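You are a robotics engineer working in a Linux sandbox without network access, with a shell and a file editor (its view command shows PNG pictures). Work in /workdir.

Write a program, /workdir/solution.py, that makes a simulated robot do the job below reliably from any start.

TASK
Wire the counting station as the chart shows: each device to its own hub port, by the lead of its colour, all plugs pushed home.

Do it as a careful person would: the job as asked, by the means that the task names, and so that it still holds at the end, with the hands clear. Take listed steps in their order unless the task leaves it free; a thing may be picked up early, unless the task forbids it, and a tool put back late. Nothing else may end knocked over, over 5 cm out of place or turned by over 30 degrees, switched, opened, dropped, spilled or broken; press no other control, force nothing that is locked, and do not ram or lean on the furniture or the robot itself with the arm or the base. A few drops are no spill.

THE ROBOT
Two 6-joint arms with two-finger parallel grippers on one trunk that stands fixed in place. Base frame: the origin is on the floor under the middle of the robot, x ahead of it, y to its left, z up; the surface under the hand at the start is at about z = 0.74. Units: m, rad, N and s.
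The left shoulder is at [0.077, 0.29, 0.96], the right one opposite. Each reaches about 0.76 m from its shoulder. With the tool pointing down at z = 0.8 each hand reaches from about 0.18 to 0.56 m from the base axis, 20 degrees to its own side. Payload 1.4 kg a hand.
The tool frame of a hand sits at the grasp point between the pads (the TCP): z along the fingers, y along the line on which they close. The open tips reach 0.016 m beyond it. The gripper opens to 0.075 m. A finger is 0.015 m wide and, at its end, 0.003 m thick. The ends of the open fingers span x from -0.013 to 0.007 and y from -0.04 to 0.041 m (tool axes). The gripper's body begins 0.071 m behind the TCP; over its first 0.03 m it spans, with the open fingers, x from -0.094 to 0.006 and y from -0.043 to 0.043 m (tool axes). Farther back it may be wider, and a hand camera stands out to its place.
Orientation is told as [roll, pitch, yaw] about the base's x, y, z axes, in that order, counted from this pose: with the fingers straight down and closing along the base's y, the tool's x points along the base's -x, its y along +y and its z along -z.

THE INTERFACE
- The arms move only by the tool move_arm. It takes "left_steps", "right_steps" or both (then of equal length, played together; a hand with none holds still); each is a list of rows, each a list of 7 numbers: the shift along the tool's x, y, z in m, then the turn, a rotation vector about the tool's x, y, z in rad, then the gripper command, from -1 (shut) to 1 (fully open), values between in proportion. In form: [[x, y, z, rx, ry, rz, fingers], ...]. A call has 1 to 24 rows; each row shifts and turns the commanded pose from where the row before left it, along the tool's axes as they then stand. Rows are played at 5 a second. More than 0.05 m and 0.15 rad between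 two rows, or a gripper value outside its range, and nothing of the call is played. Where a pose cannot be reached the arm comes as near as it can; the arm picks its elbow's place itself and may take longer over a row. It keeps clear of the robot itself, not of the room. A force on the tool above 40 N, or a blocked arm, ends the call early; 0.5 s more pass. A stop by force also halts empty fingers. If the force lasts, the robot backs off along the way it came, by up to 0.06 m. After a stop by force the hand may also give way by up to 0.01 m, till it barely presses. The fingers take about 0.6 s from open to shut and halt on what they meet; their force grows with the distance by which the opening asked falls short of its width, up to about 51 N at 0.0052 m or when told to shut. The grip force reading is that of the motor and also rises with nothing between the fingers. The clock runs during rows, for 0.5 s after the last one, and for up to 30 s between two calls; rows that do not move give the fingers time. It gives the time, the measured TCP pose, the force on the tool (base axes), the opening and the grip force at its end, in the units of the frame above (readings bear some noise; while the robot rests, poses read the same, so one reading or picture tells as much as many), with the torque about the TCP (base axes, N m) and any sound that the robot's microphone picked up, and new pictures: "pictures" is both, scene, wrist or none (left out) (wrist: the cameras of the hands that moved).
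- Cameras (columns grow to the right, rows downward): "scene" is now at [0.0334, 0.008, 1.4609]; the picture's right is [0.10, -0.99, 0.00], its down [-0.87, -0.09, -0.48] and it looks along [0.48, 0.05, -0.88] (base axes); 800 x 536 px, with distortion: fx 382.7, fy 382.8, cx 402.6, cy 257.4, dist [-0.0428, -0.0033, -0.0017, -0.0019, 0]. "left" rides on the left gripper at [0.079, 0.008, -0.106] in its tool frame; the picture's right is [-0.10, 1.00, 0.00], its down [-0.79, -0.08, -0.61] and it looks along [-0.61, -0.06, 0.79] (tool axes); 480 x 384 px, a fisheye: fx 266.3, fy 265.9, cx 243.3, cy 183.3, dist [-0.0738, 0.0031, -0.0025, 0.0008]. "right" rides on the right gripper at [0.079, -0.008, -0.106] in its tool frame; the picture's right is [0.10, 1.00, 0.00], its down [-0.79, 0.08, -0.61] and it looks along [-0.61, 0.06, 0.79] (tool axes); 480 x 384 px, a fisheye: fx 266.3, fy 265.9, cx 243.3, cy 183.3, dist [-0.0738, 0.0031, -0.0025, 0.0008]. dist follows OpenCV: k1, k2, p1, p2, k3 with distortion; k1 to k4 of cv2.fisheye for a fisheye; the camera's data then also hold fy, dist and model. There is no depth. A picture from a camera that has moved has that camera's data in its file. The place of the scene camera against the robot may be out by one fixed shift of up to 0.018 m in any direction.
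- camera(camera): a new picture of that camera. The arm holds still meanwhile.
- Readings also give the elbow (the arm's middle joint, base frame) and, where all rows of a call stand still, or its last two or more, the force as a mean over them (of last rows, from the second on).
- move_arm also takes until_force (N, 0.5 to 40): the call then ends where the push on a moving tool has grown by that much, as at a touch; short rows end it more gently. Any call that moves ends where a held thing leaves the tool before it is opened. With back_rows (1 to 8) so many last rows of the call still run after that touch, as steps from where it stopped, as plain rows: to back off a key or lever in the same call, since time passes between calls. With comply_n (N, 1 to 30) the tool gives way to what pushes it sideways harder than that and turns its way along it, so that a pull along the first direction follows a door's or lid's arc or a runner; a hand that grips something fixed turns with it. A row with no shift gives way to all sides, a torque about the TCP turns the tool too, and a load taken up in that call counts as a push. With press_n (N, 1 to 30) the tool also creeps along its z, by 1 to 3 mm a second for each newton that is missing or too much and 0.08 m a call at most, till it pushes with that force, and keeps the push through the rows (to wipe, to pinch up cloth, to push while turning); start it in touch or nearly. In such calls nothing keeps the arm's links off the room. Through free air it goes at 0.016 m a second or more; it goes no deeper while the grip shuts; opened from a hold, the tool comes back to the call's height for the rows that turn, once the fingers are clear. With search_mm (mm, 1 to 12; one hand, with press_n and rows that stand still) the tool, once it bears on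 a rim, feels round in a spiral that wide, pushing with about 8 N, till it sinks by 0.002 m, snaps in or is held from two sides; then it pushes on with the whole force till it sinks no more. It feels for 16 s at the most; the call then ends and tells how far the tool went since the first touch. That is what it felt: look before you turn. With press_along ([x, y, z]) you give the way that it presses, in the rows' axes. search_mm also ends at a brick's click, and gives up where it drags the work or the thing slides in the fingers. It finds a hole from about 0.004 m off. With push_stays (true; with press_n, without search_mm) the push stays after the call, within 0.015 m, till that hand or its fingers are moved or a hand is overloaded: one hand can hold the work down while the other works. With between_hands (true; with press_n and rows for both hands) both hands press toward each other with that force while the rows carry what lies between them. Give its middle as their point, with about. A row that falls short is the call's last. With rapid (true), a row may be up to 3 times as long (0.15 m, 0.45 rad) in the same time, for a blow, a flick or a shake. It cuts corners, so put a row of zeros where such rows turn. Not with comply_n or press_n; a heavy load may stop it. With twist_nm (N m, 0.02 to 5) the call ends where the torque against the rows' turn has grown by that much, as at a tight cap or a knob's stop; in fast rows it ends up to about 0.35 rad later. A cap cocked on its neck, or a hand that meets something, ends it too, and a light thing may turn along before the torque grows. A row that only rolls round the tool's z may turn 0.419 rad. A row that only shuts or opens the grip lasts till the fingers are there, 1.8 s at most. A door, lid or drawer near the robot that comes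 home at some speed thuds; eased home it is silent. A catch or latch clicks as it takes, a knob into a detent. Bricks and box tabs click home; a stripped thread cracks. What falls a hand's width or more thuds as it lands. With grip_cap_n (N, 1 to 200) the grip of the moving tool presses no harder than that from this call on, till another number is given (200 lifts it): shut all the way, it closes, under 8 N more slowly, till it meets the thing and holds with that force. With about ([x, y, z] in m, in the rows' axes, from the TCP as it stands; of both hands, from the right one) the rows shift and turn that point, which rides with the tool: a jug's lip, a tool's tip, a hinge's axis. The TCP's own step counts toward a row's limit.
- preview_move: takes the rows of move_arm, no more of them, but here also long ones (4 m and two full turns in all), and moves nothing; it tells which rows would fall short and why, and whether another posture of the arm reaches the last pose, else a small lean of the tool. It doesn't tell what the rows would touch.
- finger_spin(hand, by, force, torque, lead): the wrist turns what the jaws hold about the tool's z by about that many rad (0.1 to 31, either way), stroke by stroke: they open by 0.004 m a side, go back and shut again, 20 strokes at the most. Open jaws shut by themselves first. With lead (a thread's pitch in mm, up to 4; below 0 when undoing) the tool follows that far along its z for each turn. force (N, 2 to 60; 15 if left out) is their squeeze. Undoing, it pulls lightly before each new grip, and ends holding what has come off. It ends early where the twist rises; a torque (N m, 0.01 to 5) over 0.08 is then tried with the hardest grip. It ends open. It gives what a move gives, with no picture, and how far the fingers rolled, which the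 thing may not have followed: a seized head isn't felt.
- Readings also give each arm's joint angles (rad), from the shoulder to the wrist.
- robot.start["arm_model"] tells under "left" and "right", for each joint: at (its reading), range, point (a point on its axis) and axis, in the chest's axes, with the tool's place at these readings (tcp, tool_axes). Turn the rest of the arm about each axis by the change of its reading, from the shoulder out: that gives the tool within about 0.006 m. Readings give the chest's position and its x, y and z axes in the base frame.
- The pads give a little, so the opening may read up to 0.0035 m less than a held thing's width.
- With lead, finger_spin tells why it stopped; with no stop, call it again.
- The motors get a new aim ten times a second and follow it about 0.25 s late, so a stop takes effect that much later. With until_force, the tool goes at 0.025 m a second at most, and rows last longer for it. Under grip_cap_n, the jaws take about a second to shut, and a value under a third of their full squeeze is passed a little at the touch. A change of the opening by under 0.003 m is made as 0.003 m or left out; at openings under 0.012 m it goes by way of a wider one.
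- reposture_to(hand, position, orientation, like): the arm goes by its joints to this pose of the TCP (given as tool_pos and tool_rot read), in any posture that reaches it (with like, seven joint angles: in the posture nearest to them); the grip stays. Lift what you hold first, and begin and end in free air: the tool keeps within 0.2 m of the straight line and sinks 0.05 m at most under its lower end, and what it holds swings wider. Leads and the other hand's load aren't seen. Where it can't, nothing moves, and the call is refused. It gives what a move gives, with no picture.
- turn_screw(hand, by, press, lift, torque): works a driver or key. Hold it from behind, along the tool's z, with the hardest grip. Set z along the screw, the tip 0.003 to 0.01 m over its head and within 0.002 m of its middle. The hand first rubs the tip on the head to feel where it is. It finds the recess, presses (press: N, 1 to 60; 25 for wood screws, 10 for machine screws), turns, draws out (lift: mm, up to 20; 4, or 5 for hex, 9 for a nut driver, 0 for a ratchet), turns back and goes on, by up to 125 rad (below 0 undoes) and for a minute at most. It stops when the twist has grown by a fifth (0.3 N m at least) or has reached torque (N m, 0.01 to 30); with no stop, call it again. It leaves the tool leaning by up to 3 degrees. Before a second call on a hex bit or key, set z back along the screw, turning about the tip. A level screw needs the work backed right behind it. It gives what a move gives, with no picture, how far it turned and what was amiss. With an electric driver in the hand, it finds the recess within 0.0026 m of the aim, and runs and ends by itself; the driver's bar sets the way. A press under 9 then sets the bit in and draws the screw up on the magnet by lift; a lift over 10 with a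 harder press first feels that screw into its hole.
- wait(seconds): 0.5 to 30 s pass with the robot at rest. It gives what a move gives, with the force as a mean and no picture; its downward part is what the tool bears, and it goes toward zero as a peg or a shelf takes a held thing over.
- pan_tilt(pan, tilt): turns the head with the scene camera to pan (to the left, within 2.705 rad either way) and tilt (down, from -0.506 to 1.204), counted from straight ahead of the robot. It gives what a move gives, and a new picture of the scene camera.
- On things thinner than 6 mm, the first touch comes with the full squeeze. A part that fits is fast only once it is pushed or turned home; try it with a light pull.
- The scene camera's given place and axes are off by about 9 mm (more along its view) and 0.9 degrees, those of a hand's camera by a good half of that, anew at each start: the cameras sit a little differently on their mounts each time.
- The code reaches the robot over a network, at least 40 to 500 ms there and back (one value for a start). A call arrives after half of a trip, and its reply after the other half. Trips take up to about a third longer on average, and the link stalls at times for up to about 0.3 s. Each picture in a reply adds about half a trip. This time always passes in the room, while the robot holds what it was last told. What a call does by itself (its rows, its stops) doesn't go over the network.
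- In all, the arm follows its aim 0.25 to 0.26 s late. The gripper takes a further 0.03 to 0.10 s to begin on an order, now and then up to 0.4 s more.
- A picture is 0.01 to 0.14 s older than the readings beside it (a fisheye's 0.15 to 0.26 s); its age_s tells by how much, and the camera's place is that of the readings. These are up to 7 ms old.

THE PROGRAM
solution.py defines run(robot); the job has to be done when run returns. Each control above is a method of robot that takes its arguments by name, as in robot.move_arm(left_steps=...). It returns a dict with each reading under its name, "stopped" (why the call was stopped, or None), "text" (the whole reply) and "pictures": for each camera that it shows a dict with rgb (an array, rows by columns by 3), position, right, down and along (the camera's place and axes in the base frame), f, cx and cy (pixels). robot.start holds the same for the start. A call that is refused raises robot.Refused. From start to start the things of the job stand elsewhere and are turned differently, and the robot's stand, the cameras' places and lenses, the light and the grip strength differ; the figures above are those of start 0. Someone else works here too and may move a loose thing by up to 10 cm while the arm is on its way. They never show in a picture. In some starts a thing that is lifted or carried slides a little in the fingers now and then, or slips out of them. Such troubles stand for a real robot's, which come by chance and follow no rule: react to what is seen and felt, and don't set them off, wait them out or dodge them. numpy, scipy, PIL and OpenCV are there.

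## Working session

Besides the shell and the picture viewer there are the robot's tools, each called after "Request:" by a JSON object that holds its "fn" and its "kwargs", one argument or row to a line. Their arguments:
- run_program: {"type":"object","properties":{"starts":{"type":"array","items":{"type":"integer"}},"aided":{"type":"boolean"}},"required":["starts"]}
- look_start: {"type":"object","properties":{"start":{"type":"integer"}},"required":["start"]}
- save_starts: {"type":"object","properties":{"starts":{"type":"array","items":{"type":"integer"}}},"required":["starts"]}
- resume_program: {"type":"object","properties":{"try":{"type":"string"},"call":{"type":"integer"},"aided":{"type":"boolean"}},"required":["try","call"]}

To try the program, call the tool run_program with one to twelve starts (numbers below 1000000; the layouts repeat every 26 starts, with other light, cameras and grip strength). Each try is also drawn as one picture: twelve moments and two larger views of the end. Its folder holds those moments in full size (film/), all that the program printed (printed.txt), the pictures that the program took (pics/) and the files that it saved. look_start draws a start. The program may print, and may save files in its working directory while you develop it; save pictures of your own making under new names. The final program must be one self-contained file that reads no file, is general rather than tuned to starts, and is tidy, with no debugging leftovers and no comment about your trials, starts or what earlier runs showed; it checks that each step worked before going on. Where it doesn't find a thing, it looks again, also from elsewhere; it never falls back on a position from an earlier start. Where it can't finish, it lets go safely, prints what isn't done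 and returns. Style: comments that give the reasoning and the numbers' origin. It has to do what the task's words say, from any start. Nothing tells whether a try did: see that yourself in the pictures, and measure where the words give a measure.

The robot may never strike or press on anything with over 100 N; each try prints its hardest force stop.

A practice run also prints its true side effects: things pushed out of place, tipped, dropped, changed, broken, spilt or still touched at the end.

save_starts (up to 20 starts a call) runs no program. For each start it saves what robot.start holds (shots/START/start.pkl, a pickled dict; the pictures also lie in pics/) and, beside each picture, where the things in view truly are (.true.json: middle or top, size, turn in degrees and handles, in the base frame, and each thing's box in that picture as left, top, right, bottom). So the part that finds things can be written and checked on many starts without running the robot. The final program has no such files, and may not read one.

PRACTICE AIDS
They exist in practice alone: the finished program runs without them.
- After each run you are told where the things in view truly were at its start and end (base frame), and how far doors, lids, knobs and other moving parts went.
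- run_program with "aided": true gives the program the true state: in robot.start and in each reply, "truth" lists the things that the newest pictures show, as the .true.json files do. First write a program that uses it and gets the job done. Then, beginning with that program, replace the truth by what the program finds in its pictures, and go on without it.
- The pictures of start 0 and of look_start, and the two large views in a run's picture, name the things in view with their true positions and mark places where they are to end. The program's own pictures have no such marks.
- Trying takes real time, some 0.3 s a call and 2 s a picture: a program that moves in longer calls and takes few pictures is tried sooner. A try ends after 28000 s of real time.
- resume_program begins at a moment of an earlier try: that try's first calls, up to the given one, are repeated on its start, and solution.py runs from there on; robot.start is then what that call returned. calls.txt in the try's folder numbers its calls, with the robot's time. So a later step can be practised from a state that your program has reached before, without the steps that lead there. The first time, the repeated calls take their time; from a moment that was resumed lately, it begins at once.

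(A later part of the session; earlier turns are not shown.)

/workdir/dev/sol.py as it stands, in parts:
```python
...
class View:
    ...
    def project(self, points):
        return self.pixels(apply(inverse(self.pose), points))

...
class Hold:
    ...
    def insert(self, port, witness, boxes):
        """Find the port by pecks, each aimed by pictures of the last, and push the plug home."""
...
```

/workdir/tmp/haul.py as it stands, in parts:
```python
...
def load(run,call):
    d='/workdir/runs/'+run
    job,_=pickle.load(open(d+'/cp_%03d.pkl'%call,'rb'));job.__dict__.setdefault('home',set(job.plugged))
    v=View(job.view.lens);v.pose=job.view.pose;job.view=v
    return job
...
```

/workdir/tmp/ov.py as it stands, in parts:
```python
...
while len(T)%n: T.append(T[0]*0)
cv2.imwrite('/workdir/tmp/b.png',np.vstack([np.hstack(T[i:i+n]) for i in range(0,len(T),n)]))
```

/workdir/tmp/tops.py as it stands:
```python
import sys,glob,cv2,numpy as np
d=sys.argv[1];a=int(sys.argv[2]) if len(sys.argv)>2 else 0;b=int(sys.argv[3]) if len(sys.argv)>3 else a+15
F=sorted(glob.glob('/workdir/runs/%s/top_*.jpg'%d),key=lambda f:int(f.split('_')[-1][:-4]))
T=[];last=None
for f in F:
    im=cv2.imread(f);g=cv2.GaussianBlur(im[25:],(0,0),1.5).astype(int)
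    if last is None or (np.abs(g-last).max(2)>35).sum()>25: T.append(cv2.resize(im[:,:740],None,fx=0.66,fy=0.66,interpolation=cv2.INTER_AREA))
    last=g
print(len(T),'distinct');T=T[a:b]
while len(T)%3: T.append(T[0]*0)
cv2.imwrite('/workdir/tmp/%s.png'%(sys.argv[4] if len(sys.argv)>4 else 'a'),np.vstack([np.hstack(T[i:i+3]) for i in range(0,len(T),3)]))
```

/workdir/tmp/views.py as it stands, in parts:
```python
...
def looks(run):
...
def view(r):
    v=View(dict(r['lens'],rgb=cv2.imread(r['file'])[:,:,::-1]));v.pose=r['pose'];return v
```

Request:
{"fn": "run_program", "kwargs": {
  "starts": [26,29,31,32]
}}

```text
start 26: the program ran to its end; ended at 829 s after 405 calls; force stops 1, the hardest at 40 N; side effects: none; picture: runs/034_start26/film.png
truly, at the start (base frame, m): green lead middle [0.471, 0.413, 0.744]; green flat plug middle [0.395, 0.313, 0.745], turned 71.0 degrees; green barrel plug middle [0.41, 0.359, 0.745], turned 71.0 degrees; blue lead middle [0.368, -0.11, 0.742]; blue flat plug middle [0.345, -0.018, 0.745], turned 0.0 degrees; blue jack plug middle [0.393, -0.015, 0.745], turned 0.0 degrees; red lead middle [0.401, 0.227, 0.742]; red flat plug middle [0.394, 0.135, 0.745], turned 160.0 degrees; red square plug middle [0.348, 0.15, 0.746], turned 160.0 degrees; yellow lead middle [0.468, -0.372, 0.742]; yellow flat plug middle [0.335, -0.363, 0.745], turned 76.0 degrees; yellow slim plug middle [0.348, -0.317, 0.744], turned 76.0 degrees
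truly, at the end (base frame, m): green lead middle [0.411, 0.157, 0.76]; green flat plug middle [0.446, 0.032, 0.775], turned -90.0 degrees; green barrel plug middle [0.446, 0.325, 0.775], turned -90.0 degrees; blue lead middle [0.374, 0.127, 0.759]; blue flat plug middle [0.446, 0.076, 0.776], turned -90.0 degrees; blue jack plug middle [0.448, 0.19, 0.776], turned -90.0 degrees; red lead middle [0.361, -0.106, 0.76]; red flat plug middle [0.446, -0.056, 0.775], turned -90.0 degrees; red square plug middle [0.448, -0.155, 0.776], turned -90.0 degrees; yellow lead middle [0.335, -0.146, 0.756]; yellow flat plug middle [0.446, -0.012, 0.775], turned -90.0 degrees; yellow slim plug middle [0.445, -0.28, 0.776], turned -91.0 degrees; blank block middle [0.378, -0.591, 0.75], turned -13.0 degrees; letter f block middle [0.376, -0.649, 0.752], turned -78.0 degrees; figure five block middle [0.436, -0.591, 0.752], turned -84.0 degrees; letter r block middle [0.439, -0.644, 0.752], turned -76.0 degrees

start 29: the program ran to its end; ended at 723 s after 384 calls; force stops 1, the hardest at 40 N; side effects: none; picture: runs/034_start29/film.png
truly, at the start (base frame, m): green lead middle [0.515, 0.461, 0.742]; green flat plug middle [0.387, 0.405, 0.745], turned 104.0 degrees; green barrel plug middle [0.376, 0.452, 0.745], turned 104.0 degrees; blue lead middle [0.372, -0.198, 0.742]; blue flat plug middle [0.365, -0.103, 0.745], turned -10.0 degrees; blue jack plug middle [0.413, -0.11, 0.745], turned -10.0 degrees; red lead middle [0.398, 0.213, 0.742]; red flat plug middle [0.415, 0.123, 0.745], turned 176.0 degrees; red square plug middle [0.367, 0.125, 0.746], turned 176.0 degrees; yellow lead middle [0.55, -0.385, 0.742]; yellow flat plug middle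 [0.436, -0.454, 0.745], turned 111.0 degrees; yellow slim plug middle [0.42, -0.409, 0.744], turned 111.0 degrees
truly, at the end (base frame, m): green lead middle [0.352, 0.18, 0.757]; green flat plug middle [0.446, 0.032, 0.775], turned -90.0 degrees; green barrel plug middle [0.446, 0.326, 0.775], turned -92.0 degrees; blue lead middle [0.37, 0.134, 0.76]; blue flat plug middle [0.446, 0.076, 0.775], turned -91.0 degrees; blue jack plug middle [0.448, 0.19, 0.776], turned -90.0 degrees; red lead middle [0.36, -0.106, 0.761]; red flat plug middle [0.446, -0.056, 0.775], turned -90.0 degrees; red square plug middle [0.448, -0.155, 0.776], turned -90.0 degrees; yellow lead middle [0.335, -0.146, 0.756]; yellow flat plug middle [0.446, -0.012, 0.776], turned -90.0 degrees; yellow slim plug middle [0.445, -0.28, 0.776], turned -90.0 degrees; blank block middle [0.378, -0.591, 0.75], turned -13.0 degrees; letter f block middle [0.376, -0.649, 0.752], turned -78.0 degrees; figure five block middle [0.436, -0.591, 0.752], turned -84.0 degrees; letter r block middle [0.439, -0.644, 0.752], turned -76.0 degrees

start 31: the program ran to its end; ended at 943 s after 479 calls; force stops 1, the hardest at 40 N; side effects: none; picture: runs/034_start31/film.png
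truly, at the start (base frame, m): green lead middle [0.59, 0.441, 0.742]; green flat plug middle [0.457, 0.399, 0.745], turned 98.0 degrees; green barrel plug middle [0.45, 0.447, 0.745], turned 98.0 degrees; blue lead middle [0.348, -0.149, 0.742]; blue flat plug middle [0.296, -0.069, 0.745], turned 19.0 degrees; blue jack plug middle [0.341, -0.051, 0.745], turned 19.0 degrees; red lead middle [0.395, 0.203, 0.742]; red flat plug middle [0.374, 0.114, 0.745], turned 151.0 degrees; red square plug middle [0.331, 0.135, 0.746], turned 151.0 degrees; yellow lead middle [0.43, -0.342, 0.742]; yellow flat plug middle [0.309, -0.336, 0.745], turned 97.0 degrees; yellow slim plug middle [0.305, -0.288, 0.744], turned 97.0 degrees
truly, at the end (base frame, m): green lead middle [0.322, 0.395, 0.747]; green flat plug middle [0.441, 0.361, 0.745], turned -139.0 degrees; green barrel plug middle [0.446, 0.325, 0.775], turned -90.0 degrees; blue lead middle [0.37, 0.134, 0.761]; blue flat plug middle [0.446, 0.076, 0.776], turned -90.0 degrees; blue jack plug middle [0.448, 0.19, 0.776], turned -90.0 degrees; red lead middle [0.361, -0.105, 0.761]; red flat plug middle [0.446, -0.056, 0.776], turned -90.0 degrees; red square plug middle [0.448, -0.155, 0.776], turned -90.0 degrees; yellow lead middle [0.337, -0.137, 0.756]; yellow flat plug middle [0.446, -0.012, 0.775], turned -90.0 degrees; yellow slim plug middle [0.445, -0.28, 0.776], turned -90.0 degrees; blank block middle [0.378, -0.591, 0.75], turned -13.0 degrees; letter f block middle [0.376, -0.649, 0.752], turned -78.0 degrees; figure five block middle [0.436, -0.591, 0.752], turned -84.0 degrees; letter r block middle [0.439, -0.644, 0.752], turned -76.0 degrees

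start 32: the program ran to its end; ended at 951 s after 384 calls; force stops 0; side effects: none; picture: runs/034_start32/film.png
truly, at the start (base frame, m): green lead middle [0.46, 0.335, 0.742]; green flat plug middle [0.329, 0.284, 0.745], turned 68.0 degrees; green barrel plug middle [0.347, 0.329, 0.745], turned 68.0 degrees; blue lead middle [0.374, -0.195, 0.742]; blue flat plug middle [0.379, -0.1, 0.745], turned -18.0 degrees; blue jack plug middle [0.426, -0.112, 0.745], turned -18.0 degrees; red lead middle [0.385, 0.132, 0.742]; red flat plug middle [0.388, 0.04, 0.745], turned 167.0 degrees; red square plug middle [0.341, 0.049, 0.746], turned 167.0 degrees; yellow lead middle [0.516, -0.432, 0.742]; yellow flat plug middle [0.409, -0.393, 0.745], turned 82.0 degrees; yellow slim plug middle [0.417, -0.346, 0.744], turned 82.0 degrees
truly, at the end (base frame, m): green lead middle [0.358, 0.132, 0.759]; green flat plug middle [0.446, -0.018, 0.776], turned -90.0 degrees; green barrel plug middle [0.446, 0.275, 0.776], turned -90.0 degrees; blue lead middle [0.37, 0.084, 0.759]; blue flat plug middle [0.446, 0.026, 0.775], turned -90.0 degrees; blue jack plug middle [0.448, 0.14, 0.776], turned -90.0 degrees; red lead middle [0.36, -0.155, 0.763]; red flat plug middle [0.446, -0.106, 0.776], turned -90.0 degrees; red square plug middle [0.448, -0.205, 0.777], turned -90.0 degrees; yellow lead middle [0.345, -0.18, 0.757]; yellow flat plug middle [0.446, -0.062, 0.776], turned -90.0 degrees; yellow slim plug middle [0.445, -0.33, 0.776], turned -90.0 degrees; blank block middle [0.378, -0.641, 0.75], turned -13.0 degrees; figure five block middle [0.436, -0.641, 0.752], turned -84.0 degrees; letter f block middle [0.376, -0.699, 0.752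], turned -78.0 degrees; letter r block middle [0.439, -0.694, 0.752], turned -76.0 degrees
```

```bash
cd /workdir; cat tmp/brief.py; for s in 26 29 31 32; do echo == $s; grep -E "Setback|!|Traceback|detour|sees radi" runs/034_start$s/log.txt | grep -v snap | cut -c1-190; done
```

```text
import sys,re
d=sys.argv[1];lo=int(sys.argv[2]) if len(sys.argv)>2 else 0;hi=int(sys.argv[3]) if len(sys.argv)>3 else 9999
c=0;out=[];tips=0;last=None
for l in open('/workdir/runs/%s/log.txt'%d):
    m=re.match(r' *(\d+) +\d+ +(.*)',l)
    if m: c=int(m[1]);t=m[2]
    else: t=l.rstrip()
    if not lo<=c<=hi: continue
    if t.startswith('tip'): tips+=1;continue
    if t.startswith('took'): t=re.sub(r' s0 f0.00| held.*','',t).replace('pitch ','')
    elif t.startswith(('detour','slid')): t=re.sub(r'\s+',' ',t).replace('pitch ','').replace('rev False ','').replace('lean 0 ','');t=re.sub(r'(\d)\.\d*([ \]])',r'\1\2',t[t.index('->'):]) if 0 else t
    elif t.startswith('!'): t=t.replace('move_arm ','').replace('None ','').replace('[]','')[:110]+(' after %d looks'%tips if tips else '');tips=0
    elif m and not t.startswith('END'): continue
    elif t.startswith(' ') or t.startswith('Trace'): continue
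    if t!=last: print(c,t)
    last=t
== 26
  21    42   sees radi blue flat(-116, -28,  91) s529 f0.88 m0.89 blue jack( -68, -28,  91) s315 f0.80 m0.87
  44    87   sees radi blue flat( -35,  59,  -2) s499 f0.90 m0.84 blue jack( -34,  19,   7) s326 f0.91 m0.97
  45    87   sees radi red flat( -67, 126,-109) s482 f0.78 m0.96 red square(-112, 142,-109) s453 f0.76 m0.96
  67   135   sees radi red flat( -38, -87,  -7) s507 f0.90 m0.94 red square( -38,-123,   5) s473 f0.84 m0.95
  68   135   sees radi blue flat( -35,  59,  -2) s500 f0.90 m0.85 blue jack( -34,  20,   6) s325 f0.90 m0.98
  69   135   sees radi red flat( -38, -87,  -6) s504 f0.89 m0.93 red square( -39,-123,   6) s472 f0.84 m0.95
  96   193   sees radi red square( -34,-123,  -8) s488 f0.90 m0.96
 126   254   sees radi blue flat( -35,  59,  -2) s499 f0.90 m0.85 blue jack( -34,  20,   7) s323 f0.90 m0.98
 157   315   sees radi blue jack( -32,  20,  -1) s313 f0.87 m0.95
 187   379   sees radi yellow flat(-125,-373, 167) s519 f0.79 m0.90 yellow slim(-113,-327, 166) s397 f0.84 m0.80
 208   424   sees radi yellow flat(-109,-239,  75) s556 f0.87 m0.90 yellow slim( -63,-258,  70) s426 f0.84 m0.86
 228   464   sees radi yellow flat( -66,-237,  23) s552 f0.88 m0.89 yellow slim( -48,-273,  25) s453 f0.88 m0.91
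 229   464   sees radi yellow flat( -66,-237,  24) s550 f0.88 m0.88 yellow slim( -48,-273,  25) s451 f0.88 m0.90
 257   523   sees radi yellow flat( -64,-236,  18) s535 f0.87 m0.90
 283   575   sees radi green flat( -66, 304, 161) s532 f0.82 m0.90 green barrel( -51, 350, 160) s378 f0.82 m0.87
 304   621   sees radi green flat( -70, 342, -78) s528 f0.81 m0.90 green barrel(-116, 341, -82) s363 f0.83 m0.81
 325   662   sees radi green flat( -55, 361, -47) s581 f0.88 m0.91 green barrel( -89, 330, -51) s376 f0.81 m0.84
 340   695    ! move_arm stopped in row 4 (left hand): the force on the tool passed its limit at 40 N (the readings are from after the stop); the commanded pose is now the measured one None 
 345   701   sees radi green flat( -56, 371, -38) s569 f0.84 m0.92 green barrel( -90, 329, -46) s386 f0.83 m0.84
 346   701   sees radi green flat( -56, 371, -39) s568 f0.84 m0.93 green barrel( -90, 328, -46) s389 f0.83 m0.86
 373   759   sees radi green flat( -55, 372, -35) s573 f0.85 m0.95
== 29
  21    39   sees radi blue flat( -96,-114,  81) s509 f0.83 m0.91 blue jack( -49,-123,  79) s310 f0.75 m0.92
  42    79   sees radi blue flat( -34,  60,  -2) s520 f0.90 m0.95 blue jack( -34,  22,   6) s302 f0.84 m0.97
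  43    79   sees radi red flat( -46, 114, -94) s518 f0.83 m0.95 red square( -94, 117, -94) s483 f0.80 m0.95
  68   126   sees radi red flat( -52, -86,  11) s474 f0.82 m0.91 red square( -41,-123,  18) s473 f0.82 m0.96
  69   126   sees radi blue flat( -34,  60,  -2) s515 f0.90 m0.96 blue jack( -34,  22,   6) s304 f0.85 m0.97
  70   126   sees radi red flat( -52, -86,  11) s470 f0.83 m0.88 red square( -41,-123,  19) s473 f0.82 m0.96
  97   178   sees radi red square( -33,-121,  -8) s490 f0.89 m0.97
 130   238   sees radi blue flat( -34,  60,  -2) s522 f0.91 m0.95 blue jack( -34,  22,   5) s298 f0.83 m0.98
 157   285   sees radi blue jack( -31,  22,  -0) s321 f0.88 m0.98
 187   344   sees radi yellow flat( -26,-462,-159) s585 f0.83 m0.97 yellow slim( -42,-418,-161) s446 f0.81 m0.92
 208   388   sees radi yellow flat(-108,-239,  68) s535 f0.82 m0.92 yellow slim( -64,-264,  67) s423 f0.80 m0.94
 228   425   sees radi yellow flat( -63,-237,  24) s532 f0.84 m0.90 yellow slim( -59,-287,  24) s430 f0.83 m0.89
 229   425   sees radi yellow flat( -62,-237,  25) s538 f0.85 m0.89 yellow slim( -59,-287,  24) s425 f0.83 m0.87
 255   477   sees radi yellow flat( -61,-235,  17) s545 f0.85 m0.94
 281   525   sees radi green flat( -73, 398,-166) s507 f0.81 m0.90 green barrel( -85, 445,-168) s340 f0.78 m0.77
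 302   568   sees radi green flat( -57, 369, -53) s552 f0.83 m0.91 green barrel( -90, 332, -44) s350 f0.76 m0.83
 303   568   sees radi green flat( -57, 370, -53) s548 f0.83 m0.91 green barrel( -90, 332, -43) s343 f0.75 m0.80
 322   610    ! move_arm stopped in row 17 (left hand): the force on the tool passed its limit at 40 N (the readings are from after the stop); the commanded pose is now the measured one None
 338   639   sees radi green flat( -42, 366, -37) s541 f0.83 m0.89
== 31
  21    40   sees radi blue flat(-164, -79, 108) s491 f0.81 m0.89 blue jack(-118, -66, 107) s321 f0.80 m0.97
  44    85   sees radi blue flat( -30,  57,   2) s508 f0.91 m0.87 blue jack( -35,  13,   4) s283 f0.78 m0.98
  45    85   sees radi red flat( -87, 104,-117) s468 f0.77 m0.94 red square(-129, 127,-118) s439 f0.77 m0.94
  68   133   sees radi red flat( -37, -89,  -5) s502 f0.88 m0.96 red square( -38,-125,   5) s493 f0.87 m0.97
  69   133   sees radi blue flat( -30,  57,   1) s508 f0.91 m0.87 blue jack( -35,  13,   3) s285 f0.79 m0.97
  70   133   sees radi red flat( -37, -89,  -5) s497 f0.87 m0.96 red square( -38,-125,   5) s490 f0.88 m0.97
  96   187   sees radi red square( -33,-124,  -9) s460 f0.86 m0.95
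 128   250   sees radi blue flat( -30,  57,   1) s504 f0.91 m0.85 blue jack( -35,  13,   4) s283 f0.78 m0.98
 163   314   sees radi blue jack( -33,  14,  -5) s308 f0.84 m0.97
 191   369   sees radi yellow flat(-151,-346,-173) s542 f0.82 m0.91 yellow slim(-157,-299,-172) s424 f0.86 m0.84
 215   417   sees radi yellow flat(-106,-240,  71) s483 f0.79 m0.82 yellow slim( -59,-255,  69) s400 f0.77 m0.90
 237   458   sees radi yellow flat( -63,-236,  26) s518 f0.85 m0.85 yellow slim( -46,-269,  34) s420 f0.84 m0.88
 238   458   sees radi yellow flat( -63,-236,  25) s526 f0.86 m0.87 yellow slim( -45,-269,  33) s418 f0.84 m0.87
 264   517    ! move_arm stopped in row 16 (right hand): the force on the tool passed its limit at 40 N (the readings are from after the stop); the commanded pose is now the measured one Non
 278   541   sees radi yellow flat( -63,-236,  30) s525 f0.84 m0.92
 305   592   sees radi green flat(  -4, 392,-172) s462 f0.75 m0.83 green barrel(  -9, 441,-173) s356 f0.81 m0.81
Setback: no grasp reaches the lead
 306   592   sees radi green flat(  -4, 392,-172) s466 f0.76 m0.82 green barrel(  -8, 440,-173) s360 f0.81 m0.83
Setback: no grasp reaches the lead
 307   592   sees radi green flat(  -4, 392,-172) s460 f0.75 m0.82 green barrel(  -9, 440,-173) s362 f0.82 m0.83
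Setback: no grasp reaches the lead
 308   592   sees radi green flat(  -4, 392,-172) s463 f0.75 m0.83 green barrel(  -8, 441,-173) s357 f0.81 m0.82
Setback: no grasp reaches the lead
 309   592   sees radi green flat(  -4, 392,-172) s463 f0.75 m0.83 green barrel(  -9, 441,-173) s356 f0.81 m0.82
 309   592   detour left pitch -0.3 rev True -> [-70.8 404.5  17.7] [  0.  -17.2  28.4]
 323   625   sees radi green flat(  -5, 391,-178) s498 f0.78 m0.88 green barrel( -66, 406,-151) s289 f0.74 m0.77
 323   625   detour left pitch -0.3 rev True -> [-70.7 404.4  17.8] [  0.  -17.2  41.7]
 337   651   sees radi green flat(  -5, 391,-178) s488 f0.77 m0.87 green barrel( -66, 408,-143) s308 f0.79 m0.81
 337   651   detour left pitch -0.3 rev True -> [-70.6 404.3  17.8] [  0.  -17.2  50.1]
 351   679   sees radi green flat(  -5, 391,-178) s493 f0.78 m0.87 green barrel( -67, 404,-140) s298 f0.76 m0.82
 351   679   detour left pitch -0.3 rev True -> [-70.6 404.2  17.8] [  0.  -17.2  51.6]
 365   706   sees radi green flat(  -5, 391,-178) s498 f0.77 m0.90 green barrel( -64, 408,-140) s293 f0.75 m0.79
 365   706   detour left pitch -0.3 rev True -> [-70.6 404.2  17.8] [  0.  -17.2  52.7]
 379   734   sees radi green flat(  -5, 391,-178) s492 f0.77 m0.87 green barrel( -65, 409,-137) s275 f0.72 m0.81
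 379   734   detour left pitch 0 rev True -> [-71.3 243.8  17. ] [  0.    0.  108.9]
 394   765   sees radi green flat(  -8, 376,-165) s379 f0.62 m0.86 green barrel( -72, 246, -98) s316 f0.76 m0.82
 394   765   detour left pitch -0.3 rev False -> [-73.5 228.5  17.8] [  0.  -17.2 -44.6]
 408   790   sees radi green flat( -16, 358, -61) s556 f0.87 m0.81 green barrel( -69, 227, -45) s335 f0.77 m0.80
Setback: no grasp reaches the plug
 409   790   sees radi green flat( -16, 358, -61) s553 f0.87 m0.81 green barrel( -69, 226, -45) s336 f0.78 m0.79
Setback: no grasp reaches the plug
 410   790   sees radi green flat( -16, 358, -61) s557 f0.87 m0.81 green barrel( -69, 227, -45) s334 f0.78 m0.78
Setback: no grasp reaches the plug
 411   790   sees radi green flat( -16, 358, -61) s564 f0.88 m0.82 green barrel( -69, 226, -46) s339 f0.78 m0.80
Setback: no grasp reaches the plug
 412   790   sees radi green flat( -16, 358, -61) s555 f0.87 m0.81 green barrel( -69, 226, -45) s336 f0.78 m0.79
Setback: no grasp reaches the plug
 413   790   sees radi green flat( -16, 358, -61) s559 f0.87 m0.82 green barrel( -69, 227, -45) s339 f0.78 m0.78
Setback: no grasp reaches the plug
 414   790   sees radi green flat( -16, 358, -61) s557 f0.87 m0.82 green barrel( -69, 226, -45) s327 f0.75 m0.79
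Setback: no grasp reaches the plug
 423   826   sees radi green flat( -16, 358, -61) s564 f0.87 m0.85 green barrel( -69, 226, -45) s336 f0.78 m0.79
 424   826   sees radi green flat( -16, 358, -61) s563 f0.87 m0.85 green barrel( -69, 226, -45) s326 f0.75 m0.79
 450   882   sees radi green flat( -20, 354, -46) s550 f0.87 m0.80
Setback: no grasp reaches the plug
 451   882   sees radi green flat( -20, 354, -46) s547 f0.87 m0.80
Setback: no grasp reaches the plug
 452   882   sees radi green flat( -20, 354, -46) s550 f0.87 m0.81
Setback: no grasp reaches the plug
 453   882   sees radi green flat( -20, 354, -46) s547 f0.87 m0.81
Setback: no grasp reaches the plug
 454   882   sees radi green flat( -20, 354, -46) s543 f0.86 m0.80
Setback: no grasp reaches the plug
 455   882   sees radi green flat( -20, 354, -46) s546 f0.87 m0.80
Setback: no grasp reaches the plug
 456   882   sees radi green flat( -20, 354, -46) s544 f0.86 m0.81
Setback: no grasp reaches the plug
 465   912   sees radi green flat( -20, 354, -46) s544 f0.87 m0.80
Setback: no grasp reaches the plug
 466   912   sees radi green flat( -20, 354, -46) s555 f0.88 m0.82
Setback: no grasp reaches the plug
 467   912   sees radi green flat( -20, 354, -46) s553 f0.88 m0.80
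Setback: no grasp reaches the plug
 468   912   sees radi green flat( -20, 354, -46) s555 f0.88 m0.80
Setback: no grasp reaches the plug
 469   912   sees radi green flat( -20, 354, -46) s553 f0.88 m0.81
Setback: no grasp reaches the plug
 470   912   sees radi green flat( -20, 354, -46) s553 f0.88 m0.81
Setback: no grasp reaches the plug
 471   912   sees radi green flat( -20, 354, -46) s556 f0.89 m0.80
Setback: no grasp reaches the plug
== 32
  22    52   sees radi blue flat( -82, -60,  71) s528 f0.87 m0.92 blue jack( -37, -75,  70) s344 f0.86 m0.87
  43   103   sees radi blue flat( -39,  39,  -2) s527 f0.92 m0.96 blue jack( -46, -13,  -3) s301 f0.83 m0.95
  44   103   sees radi red flat( -73,  80,-100) s438 f0.70 m0.96 red square(-119,  92,-102) s414 f0.68 m0.97
  64   157   sees radi red flat( -34, -85,  -6) s419 f0.72 m0.97 red square( -33,-122,   6) s400 f0.71 m0.97
  65   157   sees radi blue flat( -39,  39,  -2) s526 f0.92 m0.96 blue jack( -47, -13,  -3) s298 f0.82 m0.94
  66   157   sees radi red flat( -34, -85,  -6) s425 f0.73 m0.96 red square( -33,-122,   7) s401 f0.71 m0.97
  95   231   sees radi red square( -30,-121,  -7) s401 f0.73 m0.97
 125   305   sees radi blue flat( -39,  39,  -1) s522 f0.92 m0.94 blue jack( -47, -13,  -3) s294 f0.82 m0.94
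 152   368   sees radi blue jack( -43, -12, -20) s313 f0.85 m0.93
 182   443   sees radi yellow flat( -52,-354, 172) s372 f0.61 m0.86 yellow slim( -45,-306, 171) s317 f0.68 m0.85
 203   496   sees radi yellow flat(-114,-244,  94) s386 f0.63 m0.90 yellow slim( -74,-246,  97) s301 f0.62 m0.87
 223   544   sees radi yellow flat( -62,-237,  32) s422 f0.69 m0.84 yellow slim( -44,-271,  40) s322 f0.64 m0.89
 224   544   sees radi yellow flat( -62,-237,  32) s421 f0.69 m0.84 yellow slim( -44,-271,  39) s321 f0.64 m0.88
 253   623   sees radi yellow flat( -55,-234,  26) s411 f0.70 m0.79
 284   697   sees radi green flat(-131, 326, 158) s534 f0.82 m0.85 green barrel(-111, 371, 156) s346 f0.74 m0.80
 305   752   sees radi green flat( -60, 351, -68) s526 f0.78 m0.91 green barrel( -99, 332, -61) s345 f0.75 m0.79
 325   798   sees radi green flat( -52, 369, -38) s509 f0.75 m0.87 green barrel( -82, 333, -39) s327 f0.73 m0.75
 326   798   sees radi green flat( -52, 369, -38) s506 f0.75 m0.87 green barrel( -82, 333, -39) s332 f0.74 m0.75
 352   866   sees radi green flat( -51, 370, -42) s520 f0.77 m0.87
```

```bash
cd /workdir; python3 tmp/tops.py 034_start31
```

```text
16 distinct
```

View /workdir/tmp/a.png

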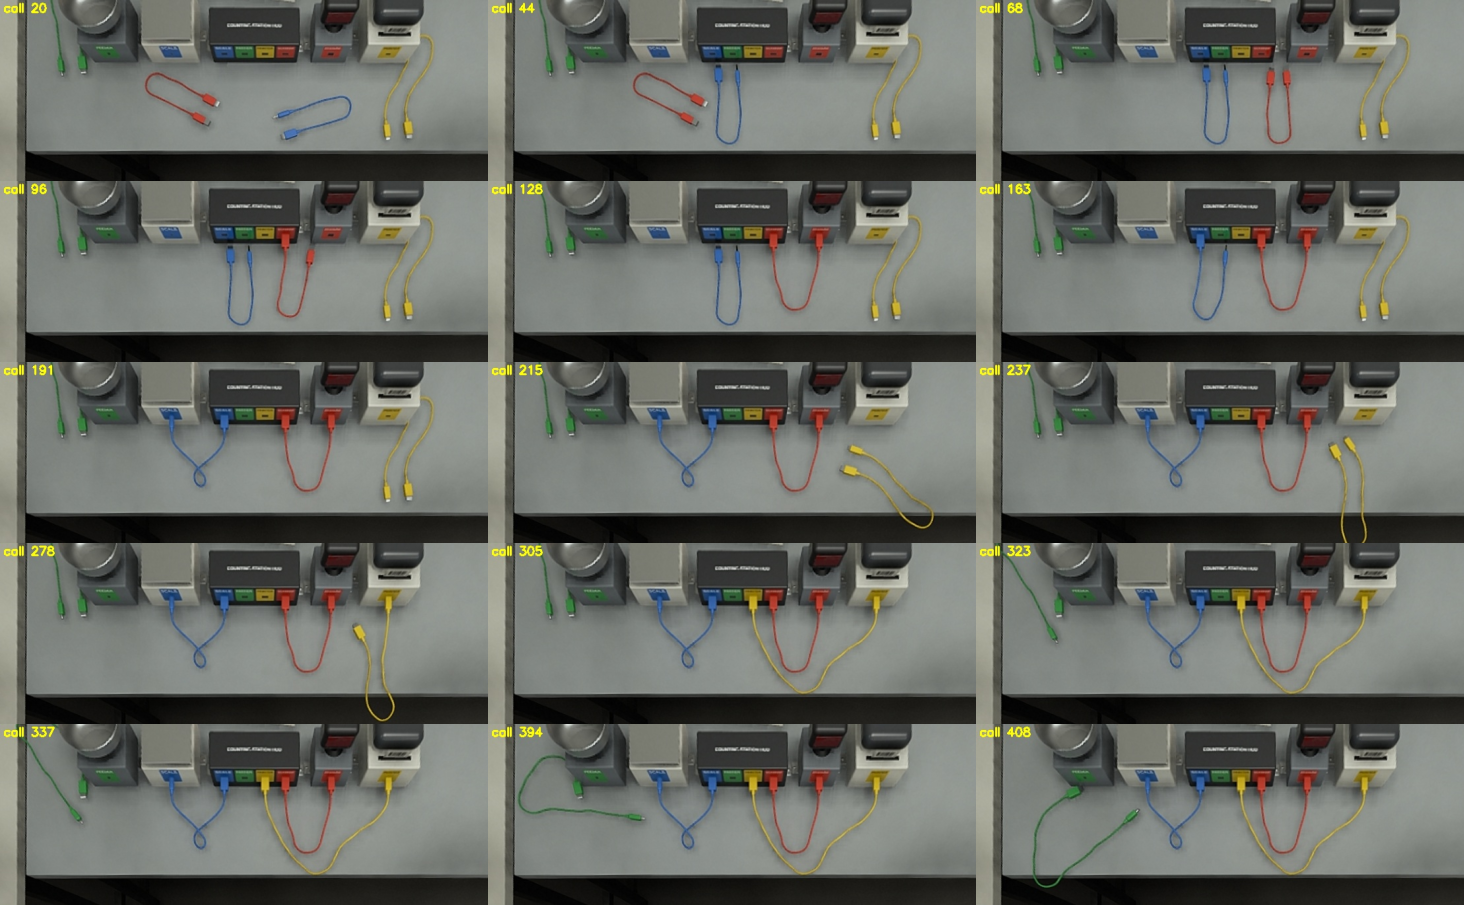

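```bash
cd /workdir; awk '$1>=326 && $1<=346' runs/034_start26/log.txt | cut -c1-200; echo; awk '$1>=303 && $1<=338' runs/034_start29/log.txt | cut -c1-200; echo;  awk '$1>=238 && $1<=278' runs/034_start31/log.txt | cut -c1-200
```

```text
 326   667   hover green flat^-4( -54, 361, -47) s0 f0.00 m0.76 tilt -3 off [ 1.1  0.4 -1.8] marks 98
 326   667   hover green barrel( -89, 331, -50) s0 f0.00 m0.90 tilt 0 off [ 0.2  0.8 -0.2] marks 98
 326   667   pair green pair( -70, 347, -49) s0 f0.00 m0.76 w 60.1 gap 31.9 True
 330   680   took left pitch -0.6 green pair( -70, 347, -48) s0 f0.00 m0.59 w 27.1 held [-10.4   0.   20.9] [179.9 -34.6 180. ] end in plug [-15.4   0.   -4.7]
 330   680   carry left pair [-77.6 354.5  29. ] [  0.  -34.4 -28.6] (0.1,)
 335   688   part green flat( -69, 359, -28) s0 f0.00 m0.00 green barrel( -76, 346, -28) s0 f0.00 m0.00 gap 2.0
 340   695    ! move_arm stopped in row 4 (left hand): the force on the tool passed its limit at 40 N (the readings are from after the stop); the commanded pose is now the measured one None []
 345   701 SURVEY home [1, 2, 4, 5, 6, 7]
 345   701   sees radi green flat( -56, 371, -38) s569 f0.84 m0.92 green barrel( -90, 329, -46) s386 f0.83 m0.84
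 346   701 SURVEY home [1, 2, 4, 5, 6, 7]
 346   701   sees radi green flat( -56, 371, -39) s568 f0.84 m0.93 green barrel( -90, 328, -46) s389 f0.83 m0.86

 303   568 SURVEY home [1, 2, 4, 5, 6, 7]
 303   568   sees radi green flat( -57, 370, -53) s548 f0.83 m0.91 green barrel( -90, 332, -43) s343 f0.75 m0.80
 304   576   hover green barrel( -90, 332, -42) s0 f0.00 m0.86 tilt -2 off [ 0.1 -0.  -0.2] marks 140
 308   582   took left pitch -0.75 green barrel( -90, 333, -43) s0 f0.00 m0.90 w 9.9 held [-10.6   0.   26.9] [180. -46. 180.] end in plug [-18.7   0.   -3.6]
 308   582   carry left barrel [-53.7 317.2  45.1] [  0. -46.   0.] (0.048, False)
 313   590     tip barrel [-20.    1.5  -0.4] rpy [-0.3  1.6  0.1] m0.71 end [-18.8  -3.6] p-47.5 F [ 0. -0.  1.] marks 92
 315   593     tip barrel [-4.4  1.2  0.6] rpy [-0.1 -0.5 -0.1] m0.77 end [-18.5  -2.7] p-47.0 F [ 0. -0.  1.] marks 90
 317   597     tip barrel [ 2.   0.6 -1.2] rpy [0.3 0.1 0.2] m0.69 end [-18.5  -3.1] p-46.8 F [-5. -0. -1.] marks 84
 319   601     tip barrel [ 3.1  0.9 -1.3] rpy [0.4 0.4 0.2] m0.60 end [-18.6  -3.1] p-47.0 F [ 1.  1. -5.] marks 84
 321   606     tip barrel [ 3.7  0.7 -1.1] rpy [0.5 0.2 0.2] m0.61 end [-18.6  -3.2] p-47.0 F [ 0.  0. -5.] marks 87
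 322   610    ! move_arm stopped in row 17 (left hand): the force on the tool passed its limit at 40 N (the readings are from after the stop); the commanded pose is now the measured one None []
 324   610     tip barrel [-7.6  0.2  1.6] rpy [-0.2  4.3  0.3] m0.69 end [-12.4   2.5] p-50.7 F [-1.  0. -2.] marks 91
 326   615     tip barrel [ 3.6  0.5 -0.5] rpy [ 0.3 -1.8 -0.1] m0.71 end [-18.1  -3.4] p-48.7 F [-8.  0. -1.] marks 89
 328   618     tip barrel [ 5.   0.7 -0.8] rpy [ 0.5 -0.8  0.4] m0.66 end [-17.8  -3.3] p-49.1 F [-7.  1.  2.] marks 85
 329   624    ! move_arm None snap []
 335   636   inspect 0 x -0.2 m0.87 marks 193
 338   639 SURVEY home [0, 1, 2, 4, 5, 6, 7]
 338   639   sees radi green flat( -42, 366, -37) s541 f0.83 m0.89

 238   458 SURVEY home [1, 2, 5, 6]
 238   458   sees radi yellow flat( -63,-236,  25) s526 f0.86 m0.87 yellow slim( -45,-269,  33) s418 f0.84 m0.87
 239   466   hover yellow slim^-4( -47,-270,  34) s0 f0.00 m0.90 tilt 1 off [-1.7 -0.9  0.7] marks 216
 244   474   took right pitch -0.7 yellow slim( -50,-272,  34) s0 f0.00 m0.96 w 11.9 held [-10.1   0.   23.8] [180.  -39.7 180. ] end in plug [-16.6   0.   -3.7]
 244   474   carry right slim [ -47.9 -290.4   45.8] [  0.  -39.7   0. ] (0.048, False)
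 249   482     tip slim [-16.7  -0.3  -2.9] rpy [-0.1  2.8  0. ] m0.76 end [-19.9  -2.8] p-42.2 F [-0.  1.  1.] marks 128
 251   485     tip slim [-4.6  2.2 -1.8] rpy [0.1 0.7 0.2] m0.77 end [-20.4  -2.6] p-42.8 F [-2.  1.  1.] marks 123
 253   490     tip slim [ 0.9 -1.1 -0.5] rpy [ 0.  -0.1  0.1] m0.84 end [-21.   -2.6] p-42.2 F [-6.  1.  1.] marks 120
 255   495     tip slim [ 1.3 -0.3 -1. ] rpy [0.1 1.9 0.2] m0.76 end [-21.5  -2.3] p-43.6 F [-7.  0.  1.] marks 120
 257   499     tip slim [ 1.5 -0.3 -1. ] rpy [ 0.   0.8 -0.2] m0.84 end [-22.1  -2.3] p-43.9 F [-0.  0. -2.] marks 120
 259   504     tip slim [2.2 0.8 0.7] rpy [-0.  -0.3  0.5] m0.87 end [-22.8  -2.3] p-43.0 F [-6. -0. -0.] marks 117
 261   507     tip slim [ 2.7  0.5 -0.5] rpy [0.  1.1 0.4] m0.84 end [-23.6  -2.2] p-43.7 F [-1.  1. -2.] marks 116
 263   513     tip slim [ 5.1 -0.4 -0.9] rpy [0.3 2.6 0.1] m0.85 end [-23.9  -1.7] p-46.2 F [-1. -0. -2.] marks 119
 264   517    ! move_arm stopped in row 16 (right hand): the force on the tool passed its limit at 40 N (the readings are from after the stop); the commanded pose is now the measured one None []
 266   517     tip slim [-11.   -0.9   6.1] rpy [-0.2  3.2  0.6] m0.06 end [-23.9  -1.7] p-46.2 F [-1.  0.  0.] marks 127
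 268   522     tip slim [ 7.2 -0.3 -0.6] rpy [ 0.1  1.4 -0.4] m0.83 end [-24.5  -1.7] p-48.6 F [-13.  -1.   6.] marks 119
 269   526    ! move_arm None snap []
 275   537   inspect 7 x 0.2 m0.88 marks 209
 278   541 SURVEY home [1, 2, 5, 6, 7]
 278   541   sees radi yellow flat( -63,-236,  30) s525 f0.84 m0.92
```

```bash
cd /workdir; ls shots; python3 - <<'EOF'
import json,glob,numpy as np
for s in range(13):
    f=glob.glob('/workdir/shots/%d/pics/*scene.true.json'%s)
    if not f: continue
    t=json.load(open(f[0]))
    if s==0: print(str(t)[:600])
    things=t if isinstance(t,list) else t.get('things',t)
    out=[]
    for th in things:
        n=th.get('name','')
        if ('plug' in n and ('green' in n or 'yellow' in n)): out.append('%s %s %s'%(n[:8],np.round(np.array(th['middle'][:2])*1000),th.get('turn',th.get('turned'))))
    print(s,out)
EOF
cat tmp/views.py | head -40
```

```text
0
1
10
11
12
2
3
4
5
6
7
8
9
{'time_s': 0.0, 'things': [{'name': 'green lead', 'centre': [0.471, 0.413, 0.744], 'corners': [[0.506, 0.507, 0.742], [0.414, 0.306, 0.745], [0.432, 0.304, 0.744], [0.532, 0.488, 0.742]], 'top_z': 0.752, 'box': [211, 198, 287, 246]}, {'name': 'green flat plug', 'centre': [0.395, 0.313, 0.745], 'size': [0.017, 0.01, 0.046], 'yaw': 71.0, 'tilt': 90, 'foot_top_z': [0.74, 0.749], 'box': [271, 246, 285, 265]}, {'name': 'green barrel plug', 'centre': [0.41, 0.359, 0.745], 'size': [0.011, 0.011, 0.046], 'yaw': 71.0, 'tilt': 90, 'foot_top_z': [0.74, 0.751], 'box': [254, 238, 267, 255]}, {'name': 'blue
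import sys,glob,json,pickle,cv2,numpy as np
sys.path.insert(0,'/workdir/dev')
from sol import *
def looks(run):
    d='/workdir/runs/'+run
    R=pickle.load(open(d+'/rec.pkl','rb'))
    P=[(f,json.load(open(f))) for f in sorted(glob.glob(d+'/pics/*.json'),key=lambda f:int(f.split('/')[-1].split('_')[0])) if 'scene' not in f and 'true' not in f]
    k=len(P)-1
    for r in R[::-1]:
        j=k
        while j>=0 and not (r['side'] in P[j][0] and np.allclose(P[j][1]['position'],r['lens']['position'],atol=1e-6)): j-=1
        if j>=0: r['file']=P[j][0][:-5]+'.png';k=j-1
    return R
def view(r):
    v=View(dict(r['lens'],rgb=cv2.imread(r['file'])[:,:,::-1]));v.pose=r['pose'];return vTraceback (most recent call last):
  File "<stdin>", line 11, in <module>
KeyError: 'middle'
```

```bash
cd /workdir; python3 - <<'EOF'
import json,glob,numpy as np
for s in range(13):
    f=glob.glob('/workdir/shots/%d/pics/*scene.true.json'%s)
    t={th['name']:th for th in json.load(open(f[0]))['things']}
    cy=t['wiring chart']['centre'][1] if 'wiring chart' in t else np.nan
    out=[]
    for n,th in t.items():
        if 'flat plug' in n: out.append('%-6s(%4.0f,%4.0f,%4.0f)'%(n[:-10],th['centre'][0]*1000-460,th['centre'][1]*1000,(th['yaw']+90+180)%360-180))
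    print('%2d chart y %.3f'%(s,cy),*out)
EOF
cat > tmp/t2.py <<'EOF'
import sys;sys.path.insert(0,'/workdir/tmp')
from views import *
R=looks('034_start31')
T=[]
for r in R:
    if r['side']=='left' and 'file' in r and r['call'] in (7,310,324,380,395,415) or (r['side']=='left' and 'file' in r and 414<r['call']<418):
        v=view(r);im=v.lens['rgb'][:,:,::-1].copy();im=cv2.resize(im,None,fx=1.5,fy=1.5)
        a=np.linspace(0,6.3,60)
        for pts,c in ((np.c_[0.051+0.055*np.cos(a),0.317+0.055*np.sin(a),0*a+0.118],(0,0,255)),(np.array([[x,y,z] for x in (0,0.1) for y in (0.27,0.364) for z in (0,0.066)]),(0,255,255))):
            for q in v.project(pts): cv2.circle(im,tuple(np.round(q*1.5).astype(int)),2,c,-1)
        im=np.ascontiguousarray(im[::-1,::-1]);cv2.putText(im,str(r['call']),(5,20),0,0.7,(0,255,255),2);T.append(im)
print(len(T))
T=(T+[0*T[0]]*4)[:4]
cv2.imwrite('/workdir/tmp/b.png',np.vstack([np.hstack(T[:2]),np.hstack(T[2:])]))
EOF
python3 tmp/t2.py
```

```text
 0 chart y 0.005 green ( -65, 313, 161) blue  (-115, -18,  90) red   ( -66, 135,-110) yellow(-125,-363, 166)
 1 chart y nan green ( -76, 393, 162) blue  (-161, -93,  94) red   (-118,  68,-126) yellow( -90,-500,-177)
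 2 chart y 0.078 green ( -77, 317, 170) blue  (-153, -16, 119) red   (-111,  81,-125) yellow(-106,-440,-147)
 3 chart y nan green ( -73, 405,-166) blue  ( -95,-103,  80) red   ( -45, 123, -94) yellow( -24,-454,-159)
 4 chart y nan green ( -55, 407, 149) blue  ( -84,-169, 106) red   (-111,  75, -86) yellow( -86,-299,-142)
 5 chart y 0.114 green (  -3, 399,-172) blue  (-164, -69, 109) red   ( -86, 114,-119) yellow(-151,-336,-173)
 6 chart y nan green (-131, 284, 158) blue  ( -81,-100,  72) red   ( -72,  40,-103) yellow( -51,-393, 172)
 7 chart y nan green (-122, 317, 165) blue  ( -92,-114,  55) red   (-116, -19,-104) yellow(-126,-376,-168)
 8 chart y nan green ( -59, 377,-157) blue  ( -48, -78,  65) red   (   4,   3, -88) yellow(  83,-429,-163)
 9 chart y nan green ( -51, 407, 175) blue  (-143,-171, 116) red   ( -72,  37,-118) yellow( -46,-412,-159)
10 chart y nan green (-150, 333, 177) blue  ( -80, -97, 123) red   ( -69, 159,-124) yellow( -65,-448, 179)
11 chart y nan green (-125, 290,-177) blue  ( -84,-151, 110) red   ( -99, 123,-120) yellow( -52,-410,-166)
12 chart y nan green (  -3, 367,-145) blue  (-110,-204,  76) red   ( -76,  12,-120) yellow(-122,-414,-147)
7
```

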